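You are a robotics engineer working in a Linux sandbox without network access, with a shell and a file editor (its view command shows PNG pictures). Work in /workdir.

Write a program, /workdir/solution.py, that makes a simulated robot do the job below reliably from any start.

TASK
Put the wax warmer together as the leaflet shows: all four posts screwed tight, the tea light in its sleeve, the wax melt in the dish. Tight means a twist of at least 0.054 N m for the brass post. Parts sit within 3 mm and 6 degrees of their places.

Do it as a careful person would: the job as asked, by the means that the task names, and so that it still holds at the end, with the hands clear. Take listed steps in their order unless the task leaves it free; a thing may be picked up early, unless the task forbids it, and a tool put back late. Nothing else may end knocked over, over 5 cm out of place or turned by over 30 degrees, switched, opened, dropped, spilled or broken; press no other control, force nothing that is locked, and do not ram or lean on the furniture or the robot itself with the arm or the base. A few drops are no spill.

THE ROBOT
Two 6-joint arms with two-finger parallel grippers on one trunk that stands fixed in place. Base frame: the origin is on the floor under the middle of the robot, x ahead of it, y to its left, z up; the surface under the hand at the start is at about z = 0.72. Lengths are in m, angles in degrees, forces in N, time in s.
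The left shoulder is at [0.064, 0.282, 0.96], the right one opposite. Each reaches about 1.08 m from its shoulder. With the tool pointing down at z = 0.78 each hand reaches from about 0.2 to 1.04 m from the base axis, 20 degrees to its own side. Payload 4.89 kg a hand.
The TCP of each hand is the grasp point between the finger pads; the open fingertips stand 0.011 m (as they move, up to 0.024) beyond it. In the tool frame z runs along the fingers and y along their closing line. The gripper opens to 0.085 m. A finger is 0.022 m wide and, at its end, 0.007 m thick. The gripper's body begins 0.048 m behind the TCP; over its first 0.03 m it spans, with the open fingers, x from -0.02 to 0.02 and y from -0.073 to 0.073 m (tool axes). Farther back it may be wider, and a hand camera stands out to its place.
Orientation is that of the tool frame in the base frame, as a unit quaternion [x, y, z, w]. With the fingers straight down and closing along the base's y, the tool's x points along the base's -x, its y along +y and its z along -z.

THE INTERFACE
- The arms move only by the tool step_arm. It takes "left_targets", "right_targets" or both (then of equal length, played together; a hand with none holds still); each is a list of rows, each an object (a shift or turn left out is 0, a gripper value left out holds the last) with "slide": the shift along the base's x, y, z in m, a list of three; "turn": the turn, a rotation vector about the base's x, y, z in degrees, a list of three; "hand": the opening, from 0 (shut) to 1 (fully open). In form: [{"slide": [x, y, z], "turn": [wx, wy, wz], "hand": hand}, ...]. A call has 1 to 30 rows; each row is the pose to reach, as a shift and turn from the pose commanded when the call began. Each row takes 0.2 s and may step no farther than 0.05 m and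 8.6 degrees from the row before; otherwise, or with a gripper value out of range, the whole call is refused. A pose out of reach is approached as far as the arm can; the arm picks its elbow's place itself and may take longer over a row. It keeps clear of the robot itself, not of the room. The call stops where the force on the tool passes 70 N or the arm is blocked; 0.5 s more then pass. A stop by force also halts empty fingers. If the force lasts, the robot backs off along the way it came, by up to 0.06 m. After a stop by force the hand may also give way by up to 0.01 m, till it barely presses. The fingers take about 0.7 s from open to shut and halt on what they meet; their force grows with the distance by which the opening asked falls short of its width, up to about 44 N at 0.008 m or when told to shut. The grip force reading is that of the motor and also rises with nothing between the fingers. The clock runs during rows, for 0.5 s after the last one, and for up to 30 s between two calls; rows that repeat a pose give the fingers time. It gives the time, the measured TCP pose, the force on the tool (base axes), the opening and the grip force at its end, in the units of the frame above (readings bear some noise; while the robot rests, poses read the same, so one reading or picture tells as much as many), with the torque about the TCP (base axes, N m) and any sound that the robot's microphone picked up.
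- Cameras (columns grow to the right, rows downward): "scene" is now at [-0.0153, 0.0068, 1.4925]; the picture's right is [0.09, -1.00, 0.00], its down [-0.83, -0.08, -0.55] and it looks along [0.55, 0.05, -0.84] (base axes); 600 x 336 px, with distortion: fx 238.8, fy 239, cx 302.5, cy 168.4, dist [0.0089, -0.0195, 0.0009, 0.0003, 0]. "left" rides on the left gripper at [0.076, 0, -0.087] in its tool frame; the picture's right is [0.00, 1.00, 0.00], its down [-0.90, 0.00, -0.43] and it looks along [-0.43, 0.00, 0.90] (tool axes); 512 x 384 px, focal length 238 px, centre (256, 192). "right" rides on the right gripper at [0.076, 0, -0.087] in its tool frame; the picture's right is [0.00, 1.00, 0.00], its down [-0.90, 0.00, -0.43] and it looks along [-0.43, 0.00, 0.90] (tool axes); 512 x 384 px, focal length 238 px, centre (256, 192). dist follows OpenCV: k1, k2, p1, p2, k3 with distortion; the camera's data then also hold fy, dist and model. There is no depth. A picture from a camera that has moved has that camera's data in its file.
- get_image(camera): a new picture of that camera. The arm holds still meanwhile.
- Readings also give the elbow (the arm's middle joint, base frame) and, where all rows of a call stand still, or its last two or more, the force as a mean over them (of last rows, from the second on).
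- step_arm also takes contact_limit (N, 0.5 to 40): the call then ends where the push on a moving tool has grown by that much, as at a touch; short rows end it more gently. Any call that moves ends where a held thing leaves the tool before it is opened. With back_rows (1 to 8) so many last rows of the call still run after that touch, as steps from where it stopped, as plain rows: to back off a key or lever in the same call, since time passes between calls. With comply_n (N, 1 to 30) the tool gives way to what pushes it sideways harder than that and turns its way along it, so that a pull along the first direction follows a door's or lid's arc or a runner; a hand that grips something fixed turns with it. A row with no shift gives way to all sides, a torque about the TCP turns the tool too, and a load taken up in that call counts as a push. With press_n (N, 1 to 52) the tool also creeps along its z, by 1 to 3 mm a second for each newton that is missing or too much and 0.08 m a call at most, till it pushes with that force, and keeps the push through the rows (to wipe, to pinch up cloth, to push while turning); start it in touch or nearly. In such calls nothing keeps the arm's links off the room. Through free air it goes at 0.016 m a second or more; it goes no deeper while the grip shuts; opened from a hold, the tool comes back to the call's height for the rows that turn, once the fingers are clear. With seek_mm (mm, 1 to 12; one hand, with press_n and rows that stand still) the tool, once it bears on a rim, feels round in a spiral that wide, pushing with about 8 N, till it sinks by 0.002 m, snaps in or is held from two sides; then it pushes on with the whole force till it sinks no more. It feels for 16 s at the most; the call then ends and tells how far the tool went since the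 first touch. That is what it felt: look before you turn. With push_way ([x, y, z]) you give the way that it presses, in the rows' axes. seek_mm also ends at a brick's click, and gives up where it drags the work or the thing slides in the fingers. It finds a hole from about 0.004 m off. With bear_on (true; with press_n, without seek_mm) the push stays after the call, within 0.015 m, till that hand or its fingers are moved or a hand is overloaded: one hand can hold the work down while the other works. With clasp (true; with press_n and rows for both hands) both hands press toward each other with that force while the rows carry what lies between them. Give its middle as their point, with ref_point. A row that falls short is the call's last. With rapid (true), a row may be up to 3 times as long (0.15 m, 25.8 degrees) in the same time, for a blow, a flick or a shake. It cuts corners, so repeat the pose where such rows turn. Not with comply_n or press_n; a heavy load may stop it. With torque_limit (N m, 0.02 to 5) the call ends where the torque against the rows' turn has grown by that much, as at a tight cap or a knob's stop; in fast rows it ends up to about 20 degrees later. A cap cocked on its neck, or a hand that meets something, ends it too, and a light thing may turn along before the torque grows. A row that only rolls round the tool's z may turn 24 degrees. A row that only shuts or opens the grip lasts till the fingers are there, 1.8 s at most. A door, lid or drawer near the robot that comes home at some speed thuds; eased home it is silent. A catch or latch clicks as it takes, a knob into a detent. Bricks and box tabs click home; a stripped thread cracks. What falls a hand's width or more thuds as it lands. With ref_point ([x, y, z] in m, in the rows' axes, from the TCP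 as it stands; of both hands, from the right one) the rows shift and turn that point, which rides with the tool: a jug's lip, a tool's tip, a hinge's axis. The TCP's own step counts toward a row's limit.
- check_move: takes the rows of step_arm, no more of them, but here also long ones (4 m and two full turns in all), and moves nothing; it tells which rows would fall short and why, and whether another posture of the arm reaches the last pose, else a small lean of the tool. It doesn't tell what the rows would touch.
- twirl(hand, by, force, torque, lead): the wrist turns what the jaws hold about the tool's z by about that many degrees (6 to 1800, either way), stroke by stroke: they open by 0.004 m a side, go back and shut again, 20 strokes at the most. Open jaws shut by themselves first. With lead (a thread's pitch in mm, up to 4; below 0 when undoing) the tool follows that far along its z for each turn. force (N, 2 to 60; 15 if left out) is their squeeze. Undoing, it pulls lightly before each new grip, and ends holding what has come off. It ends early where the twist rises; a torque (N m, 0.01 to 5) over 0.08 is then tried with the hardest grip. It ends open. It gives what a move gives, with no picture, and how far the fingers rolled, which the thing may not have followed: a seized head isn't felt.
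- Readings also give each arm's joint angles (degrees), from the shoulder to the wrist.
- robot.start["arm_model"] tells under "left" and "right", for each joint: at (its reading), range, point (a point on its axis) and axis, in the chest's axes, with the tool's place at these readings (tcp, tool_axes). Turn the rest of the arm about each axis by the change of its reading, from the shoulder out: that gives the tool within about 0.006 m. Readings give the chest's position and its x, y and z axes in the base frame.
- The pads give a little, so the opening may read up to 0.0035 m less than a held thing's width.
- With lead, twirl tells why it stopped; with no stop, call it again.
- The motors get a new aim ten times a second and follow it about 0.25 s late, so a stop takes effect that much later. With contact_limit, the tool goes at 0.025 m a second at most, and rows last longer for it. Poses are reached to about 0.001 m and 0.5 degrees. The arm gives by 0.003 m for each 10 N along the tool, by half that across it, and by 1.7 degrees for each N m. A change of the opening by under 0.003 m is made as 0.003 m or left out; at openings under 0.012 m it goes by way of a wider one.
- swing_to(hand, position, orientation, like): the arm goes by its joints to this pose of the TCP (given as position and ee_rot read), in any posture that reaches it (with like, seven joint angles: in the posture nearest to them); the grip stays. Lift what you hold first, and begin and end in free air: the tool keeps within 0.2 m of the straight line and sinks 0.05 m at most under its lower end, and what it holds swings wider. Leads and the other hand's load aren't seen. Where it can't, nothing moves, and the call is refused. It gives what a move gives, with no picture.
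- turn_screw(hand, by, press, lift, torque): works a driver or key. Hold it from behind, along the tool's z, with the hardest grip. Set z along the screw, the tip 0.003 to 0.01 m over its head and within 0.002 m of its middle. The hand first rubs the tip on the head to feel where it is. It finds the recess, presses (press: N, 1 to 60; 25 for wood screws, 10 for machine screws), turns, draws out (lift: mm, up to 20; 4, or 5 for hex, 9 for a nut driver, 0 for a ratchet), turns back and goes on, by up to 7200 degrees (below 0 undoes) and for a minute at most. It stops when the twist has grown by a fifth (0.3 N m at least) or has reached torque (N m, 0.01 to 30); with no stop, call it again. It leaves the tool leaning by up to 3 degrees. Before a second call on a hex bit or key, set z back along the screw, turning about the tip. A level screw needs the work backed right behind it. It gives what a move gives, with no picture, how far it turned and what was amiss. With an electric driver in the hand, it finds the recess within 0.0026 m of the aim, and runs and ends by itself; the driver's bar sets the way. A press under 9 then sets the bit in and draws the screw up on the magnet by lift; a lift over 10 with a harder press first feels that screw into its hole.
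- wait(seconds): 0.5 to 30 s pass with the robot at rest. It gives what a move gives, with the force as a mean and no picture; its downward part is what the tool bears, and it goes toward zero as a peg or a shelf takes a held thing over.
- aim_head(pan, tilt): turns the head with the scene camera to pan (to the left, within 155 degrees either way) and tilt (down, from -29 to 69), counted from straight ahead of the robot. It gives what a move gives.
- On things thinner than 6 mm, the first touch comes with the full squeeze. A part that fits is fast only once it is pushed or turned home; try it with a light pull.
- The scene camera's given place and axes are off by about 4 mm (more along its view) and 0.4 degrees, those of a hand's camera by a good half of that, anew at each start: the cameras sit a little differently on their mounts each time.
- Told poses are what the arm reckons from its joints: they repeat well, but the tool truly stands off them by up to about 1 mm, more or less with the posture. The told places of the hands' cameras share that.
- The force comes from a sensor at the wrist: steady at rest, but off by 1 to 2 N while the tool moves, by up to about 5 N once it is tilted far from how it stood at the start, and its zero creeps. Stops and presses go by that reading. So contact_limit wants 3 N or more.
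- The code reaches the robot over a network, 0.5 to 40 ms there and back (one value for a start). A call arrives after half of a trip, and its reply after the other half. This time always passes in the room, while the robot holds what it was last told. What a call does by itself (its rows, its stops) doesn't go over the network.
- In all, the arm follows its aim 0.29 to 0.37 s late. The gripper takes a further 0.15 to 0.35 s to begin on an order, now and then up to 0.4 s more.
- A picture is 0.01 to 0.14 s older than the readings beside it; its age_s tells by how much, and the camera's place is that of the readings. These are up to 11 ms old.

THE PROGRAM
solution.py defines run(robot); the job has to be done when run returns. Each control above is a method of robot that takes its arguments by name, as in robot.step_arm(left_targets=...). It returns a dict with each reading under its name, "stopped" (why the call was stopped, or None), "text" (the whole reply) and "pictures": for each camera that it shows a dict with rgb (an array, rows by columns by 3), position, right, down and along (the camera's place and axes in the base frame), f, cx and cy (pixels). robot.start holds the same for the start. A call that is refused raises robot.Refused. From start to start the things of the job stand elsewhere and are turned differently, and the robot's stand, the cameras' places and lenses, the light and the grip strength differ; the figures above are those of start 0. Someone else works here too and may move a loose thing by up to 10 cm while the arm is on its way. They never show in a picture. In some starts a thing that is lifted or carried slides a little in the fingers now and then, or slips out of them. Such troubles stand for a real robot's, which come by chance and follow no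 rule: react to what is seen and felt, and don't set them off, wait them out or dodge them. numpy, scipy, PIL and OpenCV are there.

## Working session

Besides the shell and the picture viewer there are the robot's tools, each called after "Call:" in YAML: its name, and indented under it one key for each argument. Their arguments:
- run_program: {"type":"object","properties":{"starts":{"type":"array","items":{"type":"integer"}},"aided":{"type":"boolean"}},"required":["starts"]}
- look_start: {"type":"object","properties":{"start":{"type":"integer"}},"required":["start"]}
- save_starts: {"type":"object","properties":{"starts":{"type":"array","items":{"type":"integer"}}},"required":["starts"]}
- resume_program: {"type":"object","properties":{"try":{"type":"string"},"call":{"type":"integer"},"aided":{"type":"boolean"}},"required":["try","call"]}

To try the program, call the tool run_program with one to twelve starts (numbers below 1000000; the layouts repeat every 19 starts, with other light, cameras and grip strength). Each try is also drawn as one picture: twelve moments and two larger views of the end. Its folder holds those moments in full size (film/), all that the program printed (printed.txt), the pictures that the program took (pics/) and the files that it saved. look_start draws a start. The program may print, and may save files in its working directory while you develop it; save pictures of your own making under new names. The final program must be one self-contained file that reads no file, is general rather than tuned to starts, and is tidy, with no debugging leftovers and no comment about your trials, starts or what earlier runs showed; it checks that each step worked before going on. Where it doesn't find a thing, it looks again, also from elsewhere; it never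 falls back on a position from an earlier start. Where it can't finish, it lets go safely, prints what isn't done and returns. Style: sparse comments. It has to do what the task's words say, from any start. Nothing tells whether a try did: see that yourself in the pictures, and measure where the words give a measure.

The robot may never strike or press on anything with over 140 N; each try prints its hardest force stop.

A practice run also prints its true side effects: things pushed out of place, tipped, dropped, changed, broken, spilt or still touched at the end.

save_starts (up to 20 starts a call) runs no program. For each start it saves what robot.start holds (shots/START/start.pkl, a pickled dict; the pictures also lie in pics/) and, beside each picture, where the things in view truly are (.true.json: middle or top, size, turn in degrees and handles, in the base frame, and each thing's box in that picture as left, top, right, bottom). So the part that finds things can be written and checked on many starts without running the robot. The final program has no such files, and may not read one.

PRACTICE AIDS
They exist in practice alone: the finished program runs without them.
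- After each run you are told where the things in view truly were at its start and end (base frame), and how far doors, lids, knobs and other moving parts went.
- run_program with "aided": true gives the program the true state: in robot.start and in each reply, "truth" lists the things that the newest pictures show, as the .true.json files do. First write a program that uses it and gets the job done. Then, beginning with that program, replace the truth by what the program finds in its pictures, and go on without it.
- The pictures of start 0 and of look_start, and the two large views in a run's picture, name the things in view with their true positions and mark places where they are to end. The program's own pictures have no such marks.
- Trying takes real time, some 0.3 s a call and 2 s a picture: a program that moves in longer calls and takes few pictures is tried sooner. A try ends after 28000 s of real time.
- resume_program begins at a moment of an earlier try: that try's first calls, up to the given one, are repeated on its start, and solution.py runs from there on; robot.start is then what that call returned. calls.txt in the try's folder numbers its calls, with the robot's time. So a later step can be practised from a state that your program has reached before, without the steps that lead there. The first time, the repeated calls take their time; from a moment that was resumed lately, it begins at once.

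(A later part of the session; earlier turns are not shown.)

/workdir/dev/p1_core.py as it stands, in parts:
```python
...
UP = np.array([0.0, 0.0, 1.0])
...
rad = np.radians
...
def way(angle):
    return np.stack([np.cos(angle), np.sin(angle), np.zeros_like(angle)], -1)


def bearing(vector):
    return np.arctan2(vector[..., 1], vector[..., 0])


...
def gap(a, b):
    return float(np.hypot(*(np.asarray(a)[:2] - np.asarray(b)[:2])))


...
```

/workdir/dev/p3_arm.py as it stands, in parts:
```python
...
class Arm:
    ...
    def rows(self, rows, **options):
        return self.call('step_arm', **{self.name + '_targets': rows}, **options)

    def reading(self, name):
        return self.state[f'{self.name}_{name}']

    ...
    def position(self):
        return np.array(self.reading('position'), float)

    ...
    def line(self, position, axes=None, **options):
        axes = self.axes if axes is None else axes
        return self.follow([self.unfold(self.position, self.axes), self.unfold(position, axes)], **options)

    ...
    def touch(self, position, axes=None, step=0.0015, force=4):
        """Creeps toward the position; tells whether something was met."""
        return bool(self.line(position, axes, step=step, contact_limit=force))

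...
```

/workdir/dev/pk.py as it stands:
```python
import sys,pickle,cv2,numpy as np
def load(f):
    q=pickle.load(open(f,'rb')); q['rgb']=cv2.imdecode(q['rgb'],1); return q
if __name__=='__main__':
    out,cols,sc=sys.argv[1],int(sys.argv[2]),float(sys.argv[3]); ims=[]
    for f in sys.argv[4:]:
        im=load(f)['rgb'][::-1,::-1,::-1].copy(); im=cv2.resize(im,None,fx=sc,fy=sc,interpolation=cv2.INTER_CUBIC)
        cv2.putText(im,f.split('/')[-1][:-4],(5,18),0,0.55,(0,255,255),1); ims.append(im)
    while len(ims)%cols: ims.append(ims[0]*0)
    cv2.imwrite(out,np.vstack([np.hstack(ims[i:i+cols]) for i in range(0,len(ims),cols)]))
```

View /workdir/runs/012_start11/film.png

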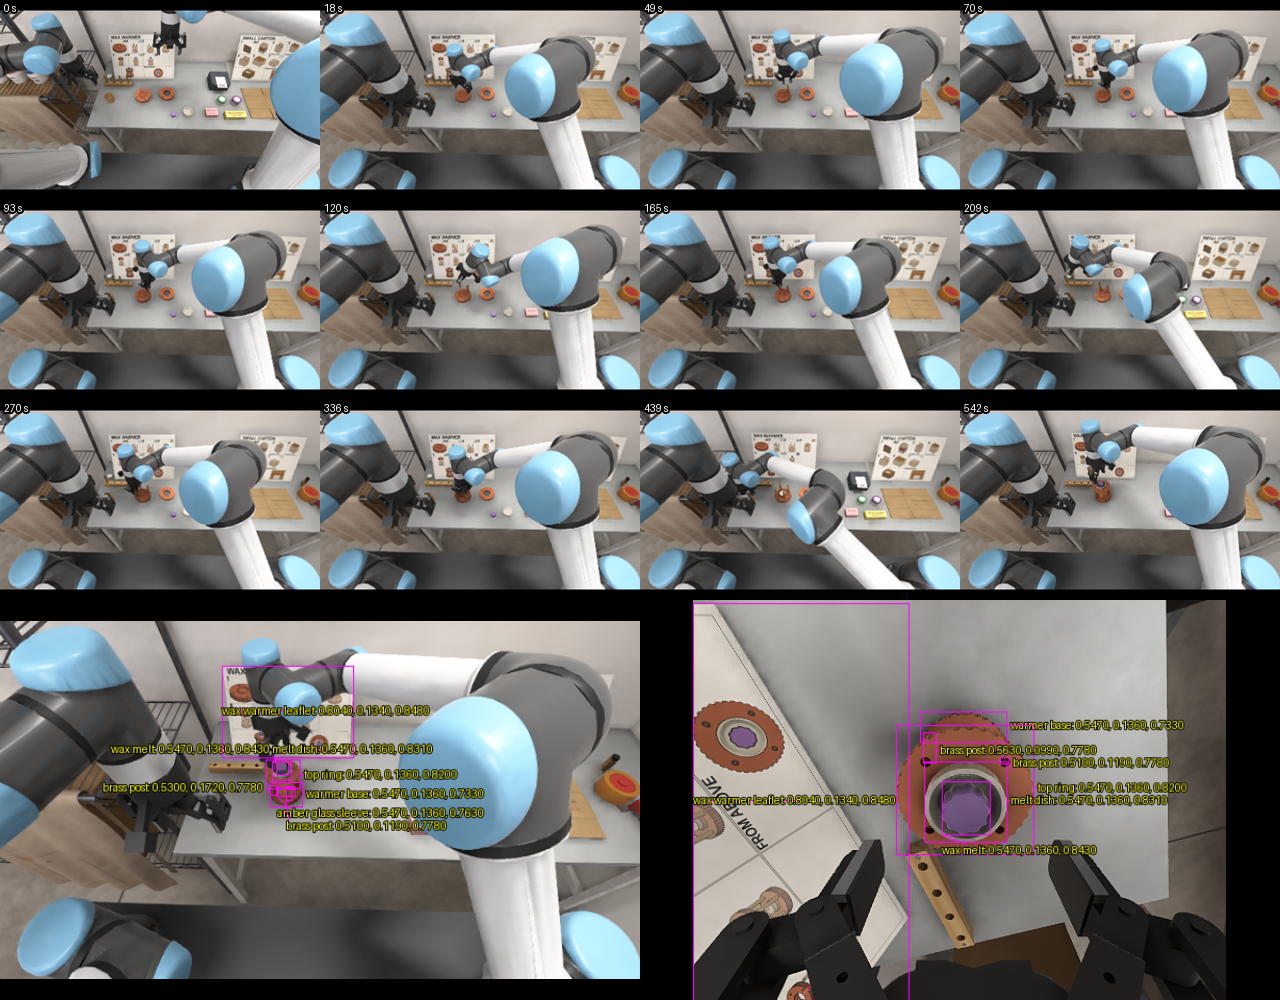

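```bash
cd /workdir; for s in 3 16; do echo == $s; head -8 runs/012_start$s/printed.txt | cut -c1-160; done; python3 dev/pk.py /tmp/a.png 3 1.2 runs/012_start16/00[7-9]*.pkl runs/012_start16/01[0-2]*.pkl
```

```text
== 3
    grasp [70. 30.] free 0.025
    inhand lift post [ 9.4 -1.  29.6] tilt 0 w 0.012 31.6 27.9
    inhand carry post [10.4 -0.5 29.6] tilt 0 w 0.012 32.0 30.8
    inhand over hole [10.3 -0.4 29.9] tilt 0 w 0.012 32.1 36.5
  post 0 depth 0.3 True [2.7, -1.4, -1.5]
  twirled [(322, False, 12), (644, False, 22), (966, False, 34), (1288, False, 46), (1425, True, 57), [0.06, 0.06, 0.08]] 87.0 86.0
    grasp [70. 30.] free 0.025
    inhand lift post [10.5 -0.2 30.2] tilt 1 w 0.012 31.5 118.7
== 16
    grasp [70. 30.] free 0.025
    inhand lift post [10.8  0.2 30.3] tilt 0 w 0.012 39.2 31.9
    inhand carry post [10.4  0.1 30.4] tilt 1 w 0.012 39.7 34.2
    inhand over hole [15.7  0.2 39.4] tilt 0 w 0.012 39.6 39.9
  post 0 depth -6.6 True [-0.2, -0.4, 1.8]
  twirled [(322, False, 9), (644, False, 20), (965, False, 31), (1288, False, 42), (1418, True, 53), [0.05, 0.06, 0.08]] -160.0 -160.0
    grasp [70. 30.] free 0.025
    inhand lift post [10.1 -0.2 29.9] tilt 0 w 0.012 39.7 121.2
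```

View /tmp/a.png

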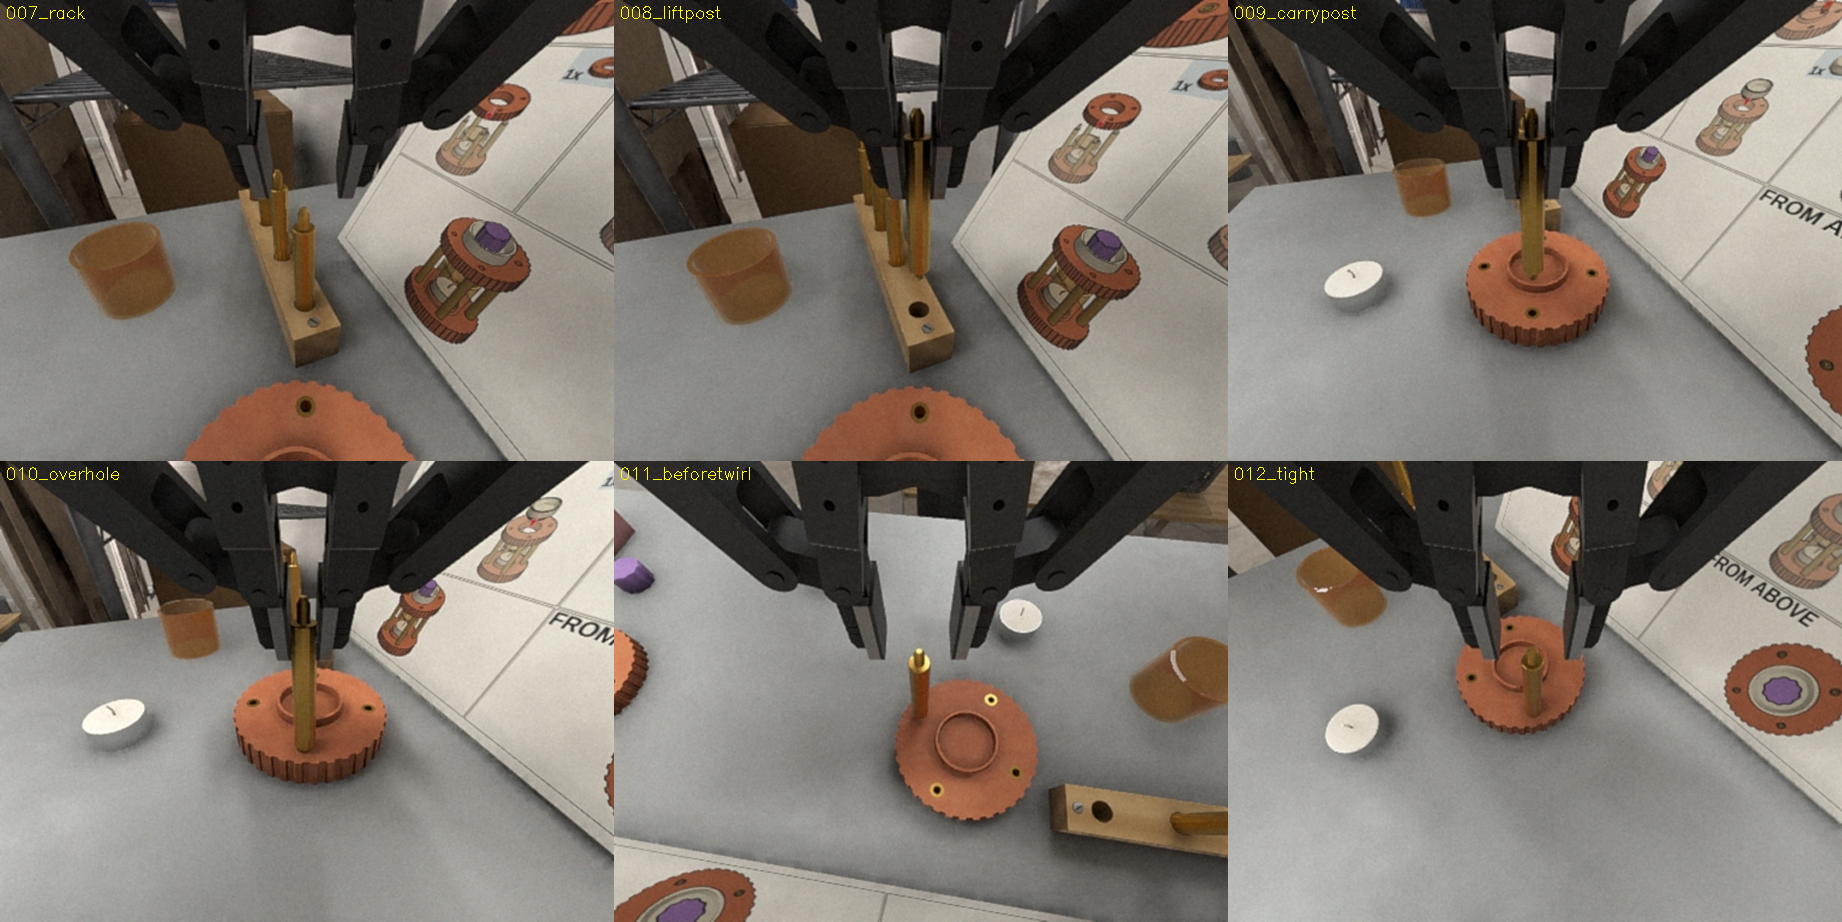

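```bash
cd /workdir; R=runs/012_start11; python3 dev/pk.py /tmp/a.png 4 0.95 $R/0{37,41,42,44,45,49,50,52,53,57,58,60}*.pkl;  python3 dev/pk.py /tmp/b.png 4 0.95 $R/0{61,65,66,68,69,73,74,76,01,31,32,33}*.pkl
```

```text
(no output)
```

View /tmp/a.png

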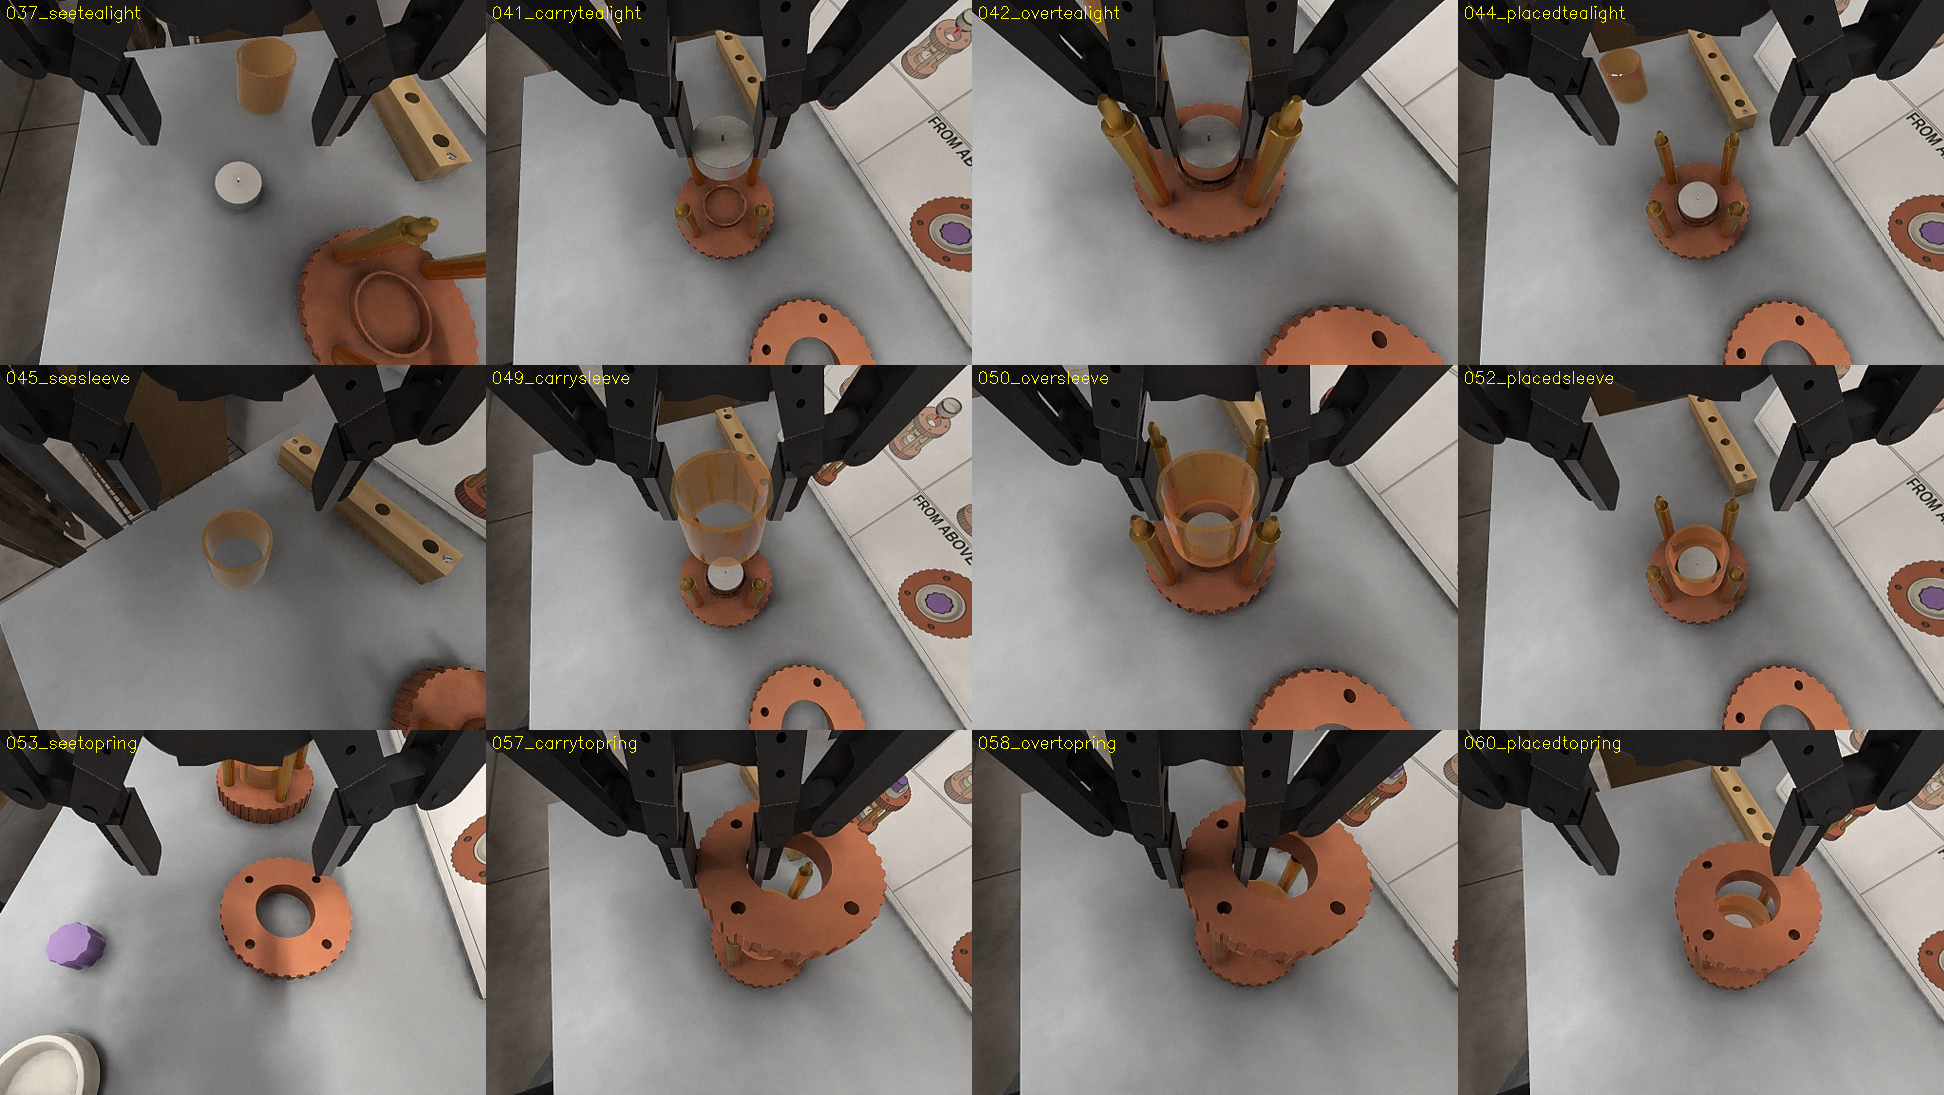

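View /tmp/b.png

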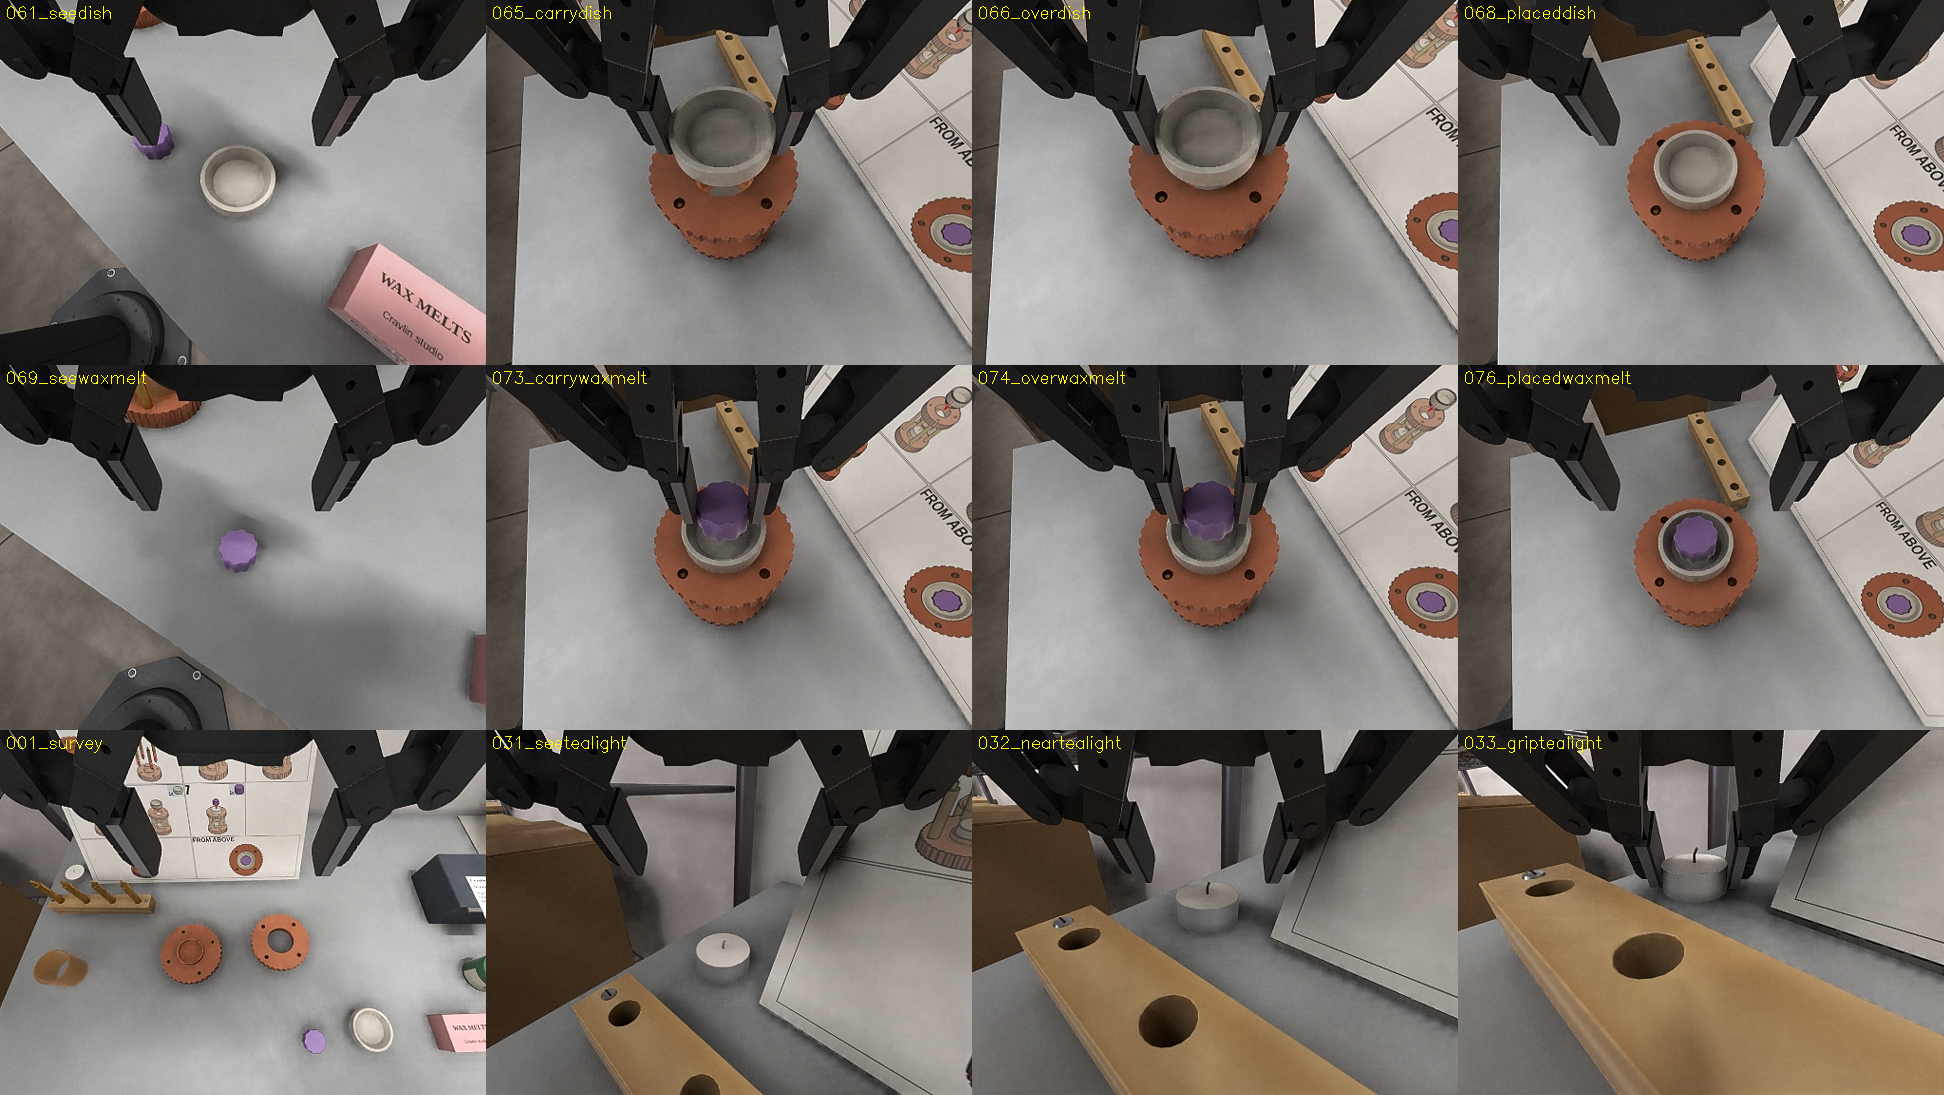

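```bash
cd /workdir; grep get_image runs/012_start11/calls.txt | sed -n '8,13p'; cat > dev/e7.py <<'E'

def run(robot):
    a = Arm(robot, 'right'); a.rows([{}])
    A = a.axes
    def see():
        T = robot.get_image(camera='right')['truth']
        b = [t for t in T if t['name'] == 'warmer base'][0]; p = min([t for t in T if t['name'] == 'brass post'], key=lambda t: gap(t['centre'], a.position))
        return b['centre'][:2], b['yaw'], p['centre'][:2], p['foot_top_z'][0], p['tilt']
    P = a.position; print(see()); h = bearing(-A[:, 0])
    for ang, d in ((0, 0), (0, 1.5), (180, 1.5), (90, 1.5), (270, 1.5), (0, 2.5), (180, 2.5), (90, 2.5), (270, 2.5), (0, 3.5), (180, 3.5)):
        Q = P + way(h + rad(ang)) * d / 1000
        a.line(Q, A, step=0.004); m = a.touch(Q - UP * 0.013, A)
        print(ang, d, 'down %.1f' % ((P - a.position)[2] * 1000), a.reading('ft_force'), see())
        off = (a.position - Q) * 1000
        a.line(np.r_[a.position[:2], P[2]], A, step=0.004)
E
cat dev/p1_core.py dev/p3_arm.py dev/e7.py > solution.py
```

```text
15 21.8 s get_image
22 30.4 s get_image
24 32.9 s get_image
29 38.3 s get_image
34 49.1 s get_image
62 109.8 s get_image
```

Call:
resume_program:
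  try: "012_start11"
  call: 29
  aided: true

```text
start 11: the program ran to its end; ended at 92 s after 46 calls; force stops 0; side effects: ww post4 is still touched; picture: runs/013_start11/film.png
truly, at the start (base frame, m): warmer base middle [0.546, 0.136, 0.733], turned -110.0 degrees; tea light middle [0.713, 0.393, 0.728], turned -89.0 degrees; amber glass sleeve middle [0.515, 0.344, 0.743], turned -94.0 degrees; top ring middle [0.568, -0.02, 0.727], turned -86.0 degrees; melt dish middle [0.428, -0.147, 0.732], turned -114.0 degrees; wax melt middle [0.412, -0.06, 0.73], turned 147.0 degrees; brass post middle [0.64, 0.387, 0.769], turned -90.0 degrees; brass post middle [0.64, 0.339, 0.769], turned -90.0 degrees; brass post middle [0.64, 0.291, 0.769], turned -90.0 degrees; brass post middle [0.64, 0.243, 0.769], turned -90.0 degrees; wax warmer leaflet middle [0.792, 0.144, 0.848], turned -88.0 degrees; lid middle [0.58, 0.753, 0.929], turned -90.0 degrees; pigment jar middle [0.58, 0.753, 0.884], turned -90.0 degrees; address label middle [0.618, -0.365, 0.795], turned -90.0 degrees; wax melt box middle [0.425, -0.285, 0.736], turned -88.0 degrees
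truly, at the end (base frame, m): warmer base middle [0.545, 0.133, 0.733], turned -110.0 degrees; tea light middle [0.713, 0.393, 0.728], turned -89.0 degrees; amber glass sleeve middle [0.515, 0.344, 0.743], turned -94.0 degrees; top ring middle [0.568, -0.02, 0.727], turned -86.0 degrees; melt dish middle [0.428, -0.147, 0.732], turned -114.0 degrees; wax melt middle [0.412, -0.06, 0.73], turned 147.0 degrees; brass post middle [0.64, 0.387, 0.769], turned -90.0 degrees; brass post middle [0.64, 0.339, 0.769], turned -90.0 degrees; brass post middle [0.64, 0.291, 0.769], turned -90.0 degrees; brass post middle [0.562, 0.096, 0.791], turned -89.0 degrees; wax warmer leaflet middle [0.792, 0.144, 0.848], turned -88.0 degrees; wax melt box middle [0.425, -0.285, 0.736], turned -88.0 degrees
([0.546, 0.136], -110.0, [0.563, 0.1], 0.745, 0)
0 0 down 9.8 [-0.7, 0.6, 2.5] ([0.546, 0.136], -109.0, [0.563, 0.099], 0.735, 0)
0 1.5 down 5.1 [-0.8, 0.5, 1.1] ([0.546, 0.135], -110.0, [0.564, 0.101], 0.74, 0)
180 1.5 down 9.7 [-1.1, 1.0, 1.4] ([0.546, 0.134], -110.0, [0.563, 0.098], 0.735, 0)
90 1.5 down 5.3 [-0.6, -0.1, 2.3] ([0.545, 0.134], -110.0, [0.562, 0.1], 0.74, 0)
270 1.5 down 5.1 [-0.8, 0.2, 2.0] ([0.545, 0.134], -110.0, [0.565, 0.099], 0.74, 0)
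0 2.5 down 5.2 [-1.3, 0.1, 2.4] ([0.545, 0.134], -110.0, [0.564, 0.102], 0.74, 0)
180 2.5 down 9.7 [-1.2, 0.0, 1.8] ([0.546, 0.133], -110.0, [0.563, 0.097], 0.735, 0)
90 2.5 down 5.2 [-0.5, 0.5, 1.9] ([0.545, 0.133], -110.0, [0.561, 0.101], 0.74, 0)
270 2.5 down 5.1 [-1.3, 0.3, 2.3] ([0.545, 0.133], -110.0, [0.566, 0.098], 0.74, 0)
0 3.5 down 5.1 [-0.9, -0.1, 2.5] ([0.545, 0.133], -110.0, [0.564, 0.103], 0.74, 0)
180 3.5 down 5.2 [-0.7, 0.3, 2.2] ([0.545, 0.133], -110.0, [0.562, 0.096], 0.74, 0)
```

```bash
cd /workdir; cat > /tmp/z.py <<'E'
import sys; sys.path.insert(0,'dev')
from pk import load
import cv2,numpy as np,glob
def crop(f,cx,cy,h=75,s=3):
    f=glob.glob(f)[0]; im=load(f)['rgb'][::-1,::-1,::-1]
    c=cv2.resize(im[cy-h:cy+h,cx-h:cx+h],None,fx=s,fy=s,interpolation=cv2.INTER_CUBIC); cv2.putText(c,f[9:-4],(3,14),0,0.45,(0,255,255),1); return c
R='runs/012_start3/';S='runs/012_start11/';T='runs/012_start16/'
ims=[crop(R+'003*',256,215),crop(R+'004*',256,215),crop(R+'008*',256,215),crop(R+'010*',256,190),
 crop(S+'*neardish*',256,170),crop(S+'*nearwax*',256,170),crop(S+'*nearsleeve*',256,170),crop(S+'038*',256,170),
 crop(R+'*seedish*',256,190),crop(R+'*seetea*',256,190),crop(T+'*seesleeve*',256,190),crop(R+'*placedtop*',290,200)]
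cv2.imwrite('/tmp/a.png',np.vstack([np.hstack(ims[i:i+4]) for i in (0,4,8)]))
q=load(glob.glob(S+'*seedish*')[0]); print({k:v for k,v in q.items() if k not in('rgb','truth','state')}); print(q['truth'])
E
python3 /tmp/z.py | cut -c1-2500
```

```text
{'position': array([ 0.3676, -0.1954,  0.8958]), 'right': array([-0.647 ,  0.7625, -0.0022]), 'down': array([0.686 , 0.5834, 0.4348]), 'along': array([ 0.3327,  0.2798, -0.9006]), 'f': 237.6, 'cx': 256.0, 'cy': 192.0, 'age_s': 0.026}
[{'name': 'warmer base', 'centre': [0.547, 0.136, 0.733], 'size': [0.104, 0.104, 0.026], 'yaw': -110.0, 'tilt': 0, 'foot_top_z': [0.72, 0.746]}, {'name': 'tea light', 'centre': [0.547, 0.136, 0.748], 'size': [0.038, 0.038, 0.016], 'yaw': -101.0, 'tilt': 0, 'foot_top_z': [0.74, 0.756]}, {'name': 'amber glass sleeve', 'centre': [0.547, 0.136, 0.763], 'size': [0.054, 0.054, 0.046], 'yaw': -75.0, 'tilt': 0, 'foot_top_z': [0.74, 0.786]}, {'name': 'top ring', 'centre': [0.547, 0.136, 0.82], 'size': [0.104, 0.104, 0.015], 'yaw': -110.0, 'tilt': 0, 'foot_top_z': [0.812, 0.827]}, {'name': 'melt dish', 'centre': [0.428, -0.147, 0.732], 'size': [0.058, 0.058, 0.024], 'yaw': -114.0, 'tilt': 0, 'foot_top_z': [0.72, 0.744]}, {'name': 'wax melt', 'centre': [0.412, -0.06, 0.73], 'size': [0.032, 0.032, 0.02], 'yaw': 147.0, 'tilt': 0, 'foot_top_z': [0.72, 0.74]}, {'name': 'brass post', 'centre': [0.51, 0.119, 0.778], 'size': [0.012, 0.012, 0.091], 'yaw': -84.0, 'tilt': 0, 'foot_top_z': [0.732, 0.823]}, {'name': 'brass post', 'centre': [0.53, 0.172, 0.778], 'size': [0.012, 0.012, 0.091], 'yaw': -80.0, 'tilt': 0, 'foot_top_z': [0.732, 0.823]}, {'name': 'brass post', 'centre': [0.583, 0.152, 0.778], 'size': [0.012, 0.012, 0.091], 'yaw': -86.0, 'tilt': 0, 'foot_top_z': [0.732, 0.823]}, {'name': 'brass post', 'centre':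 [0.563, 0.099, 0.778], 'size': [0.012, 0.012, 0.091], 'yaw': -84.0, 'tilt': 0, 'foot_top_z': [0.732, 0.823]}, {'name': 'wax melt box', 'centre': [0.425, -0.285, 0.736], 'size': [0.07, 0.048, 0.032], 'yaw': -88.0, 'tilt': 0, 'foot_top_z': [0.72, 0.752]}, {'name': 'cedar candle tin', 'centre': [0.51, -0.36, 0.741], 'size': [0.056, 0.056, 0.042], 'yaw': -90.0, 'tilt': 0, 'foot_top_z': [0.72, 0.762]}, {'name': 'tea light box', 'centre': [0.41, -0.42, 0.738], 'size': [0.12, 0.042, 0.036], 'yaw': -88.0, 'tilt': 0, 'foot_top_z': [0.72, 0.756]}, {'name': 'address label', 'centre': [0.618, -0.365, 0.795], 'size': [0.06, 0.09, 0.0], 'yaw': -90.0, 'tilt': 0, 'foot_top_z': [0.794, 0.796]}, {'name': 'fig candle tin', 'centre': [0.51, -0.45, 0.741], 'size': [0.056, 0.056, 0.042], 'yaw': -90.0, 'tilt': 0, 'foot_top_z': [0.72, 0.762]}, {'name': 'label feeder', 'centre': [0.656, -0.365, 0.757], 'size': [0.12, 0.118, 0.075], 'yaw': -90.0, 'tilt': 0, 'foot_top_z': [0.72, 0.795]}]
```

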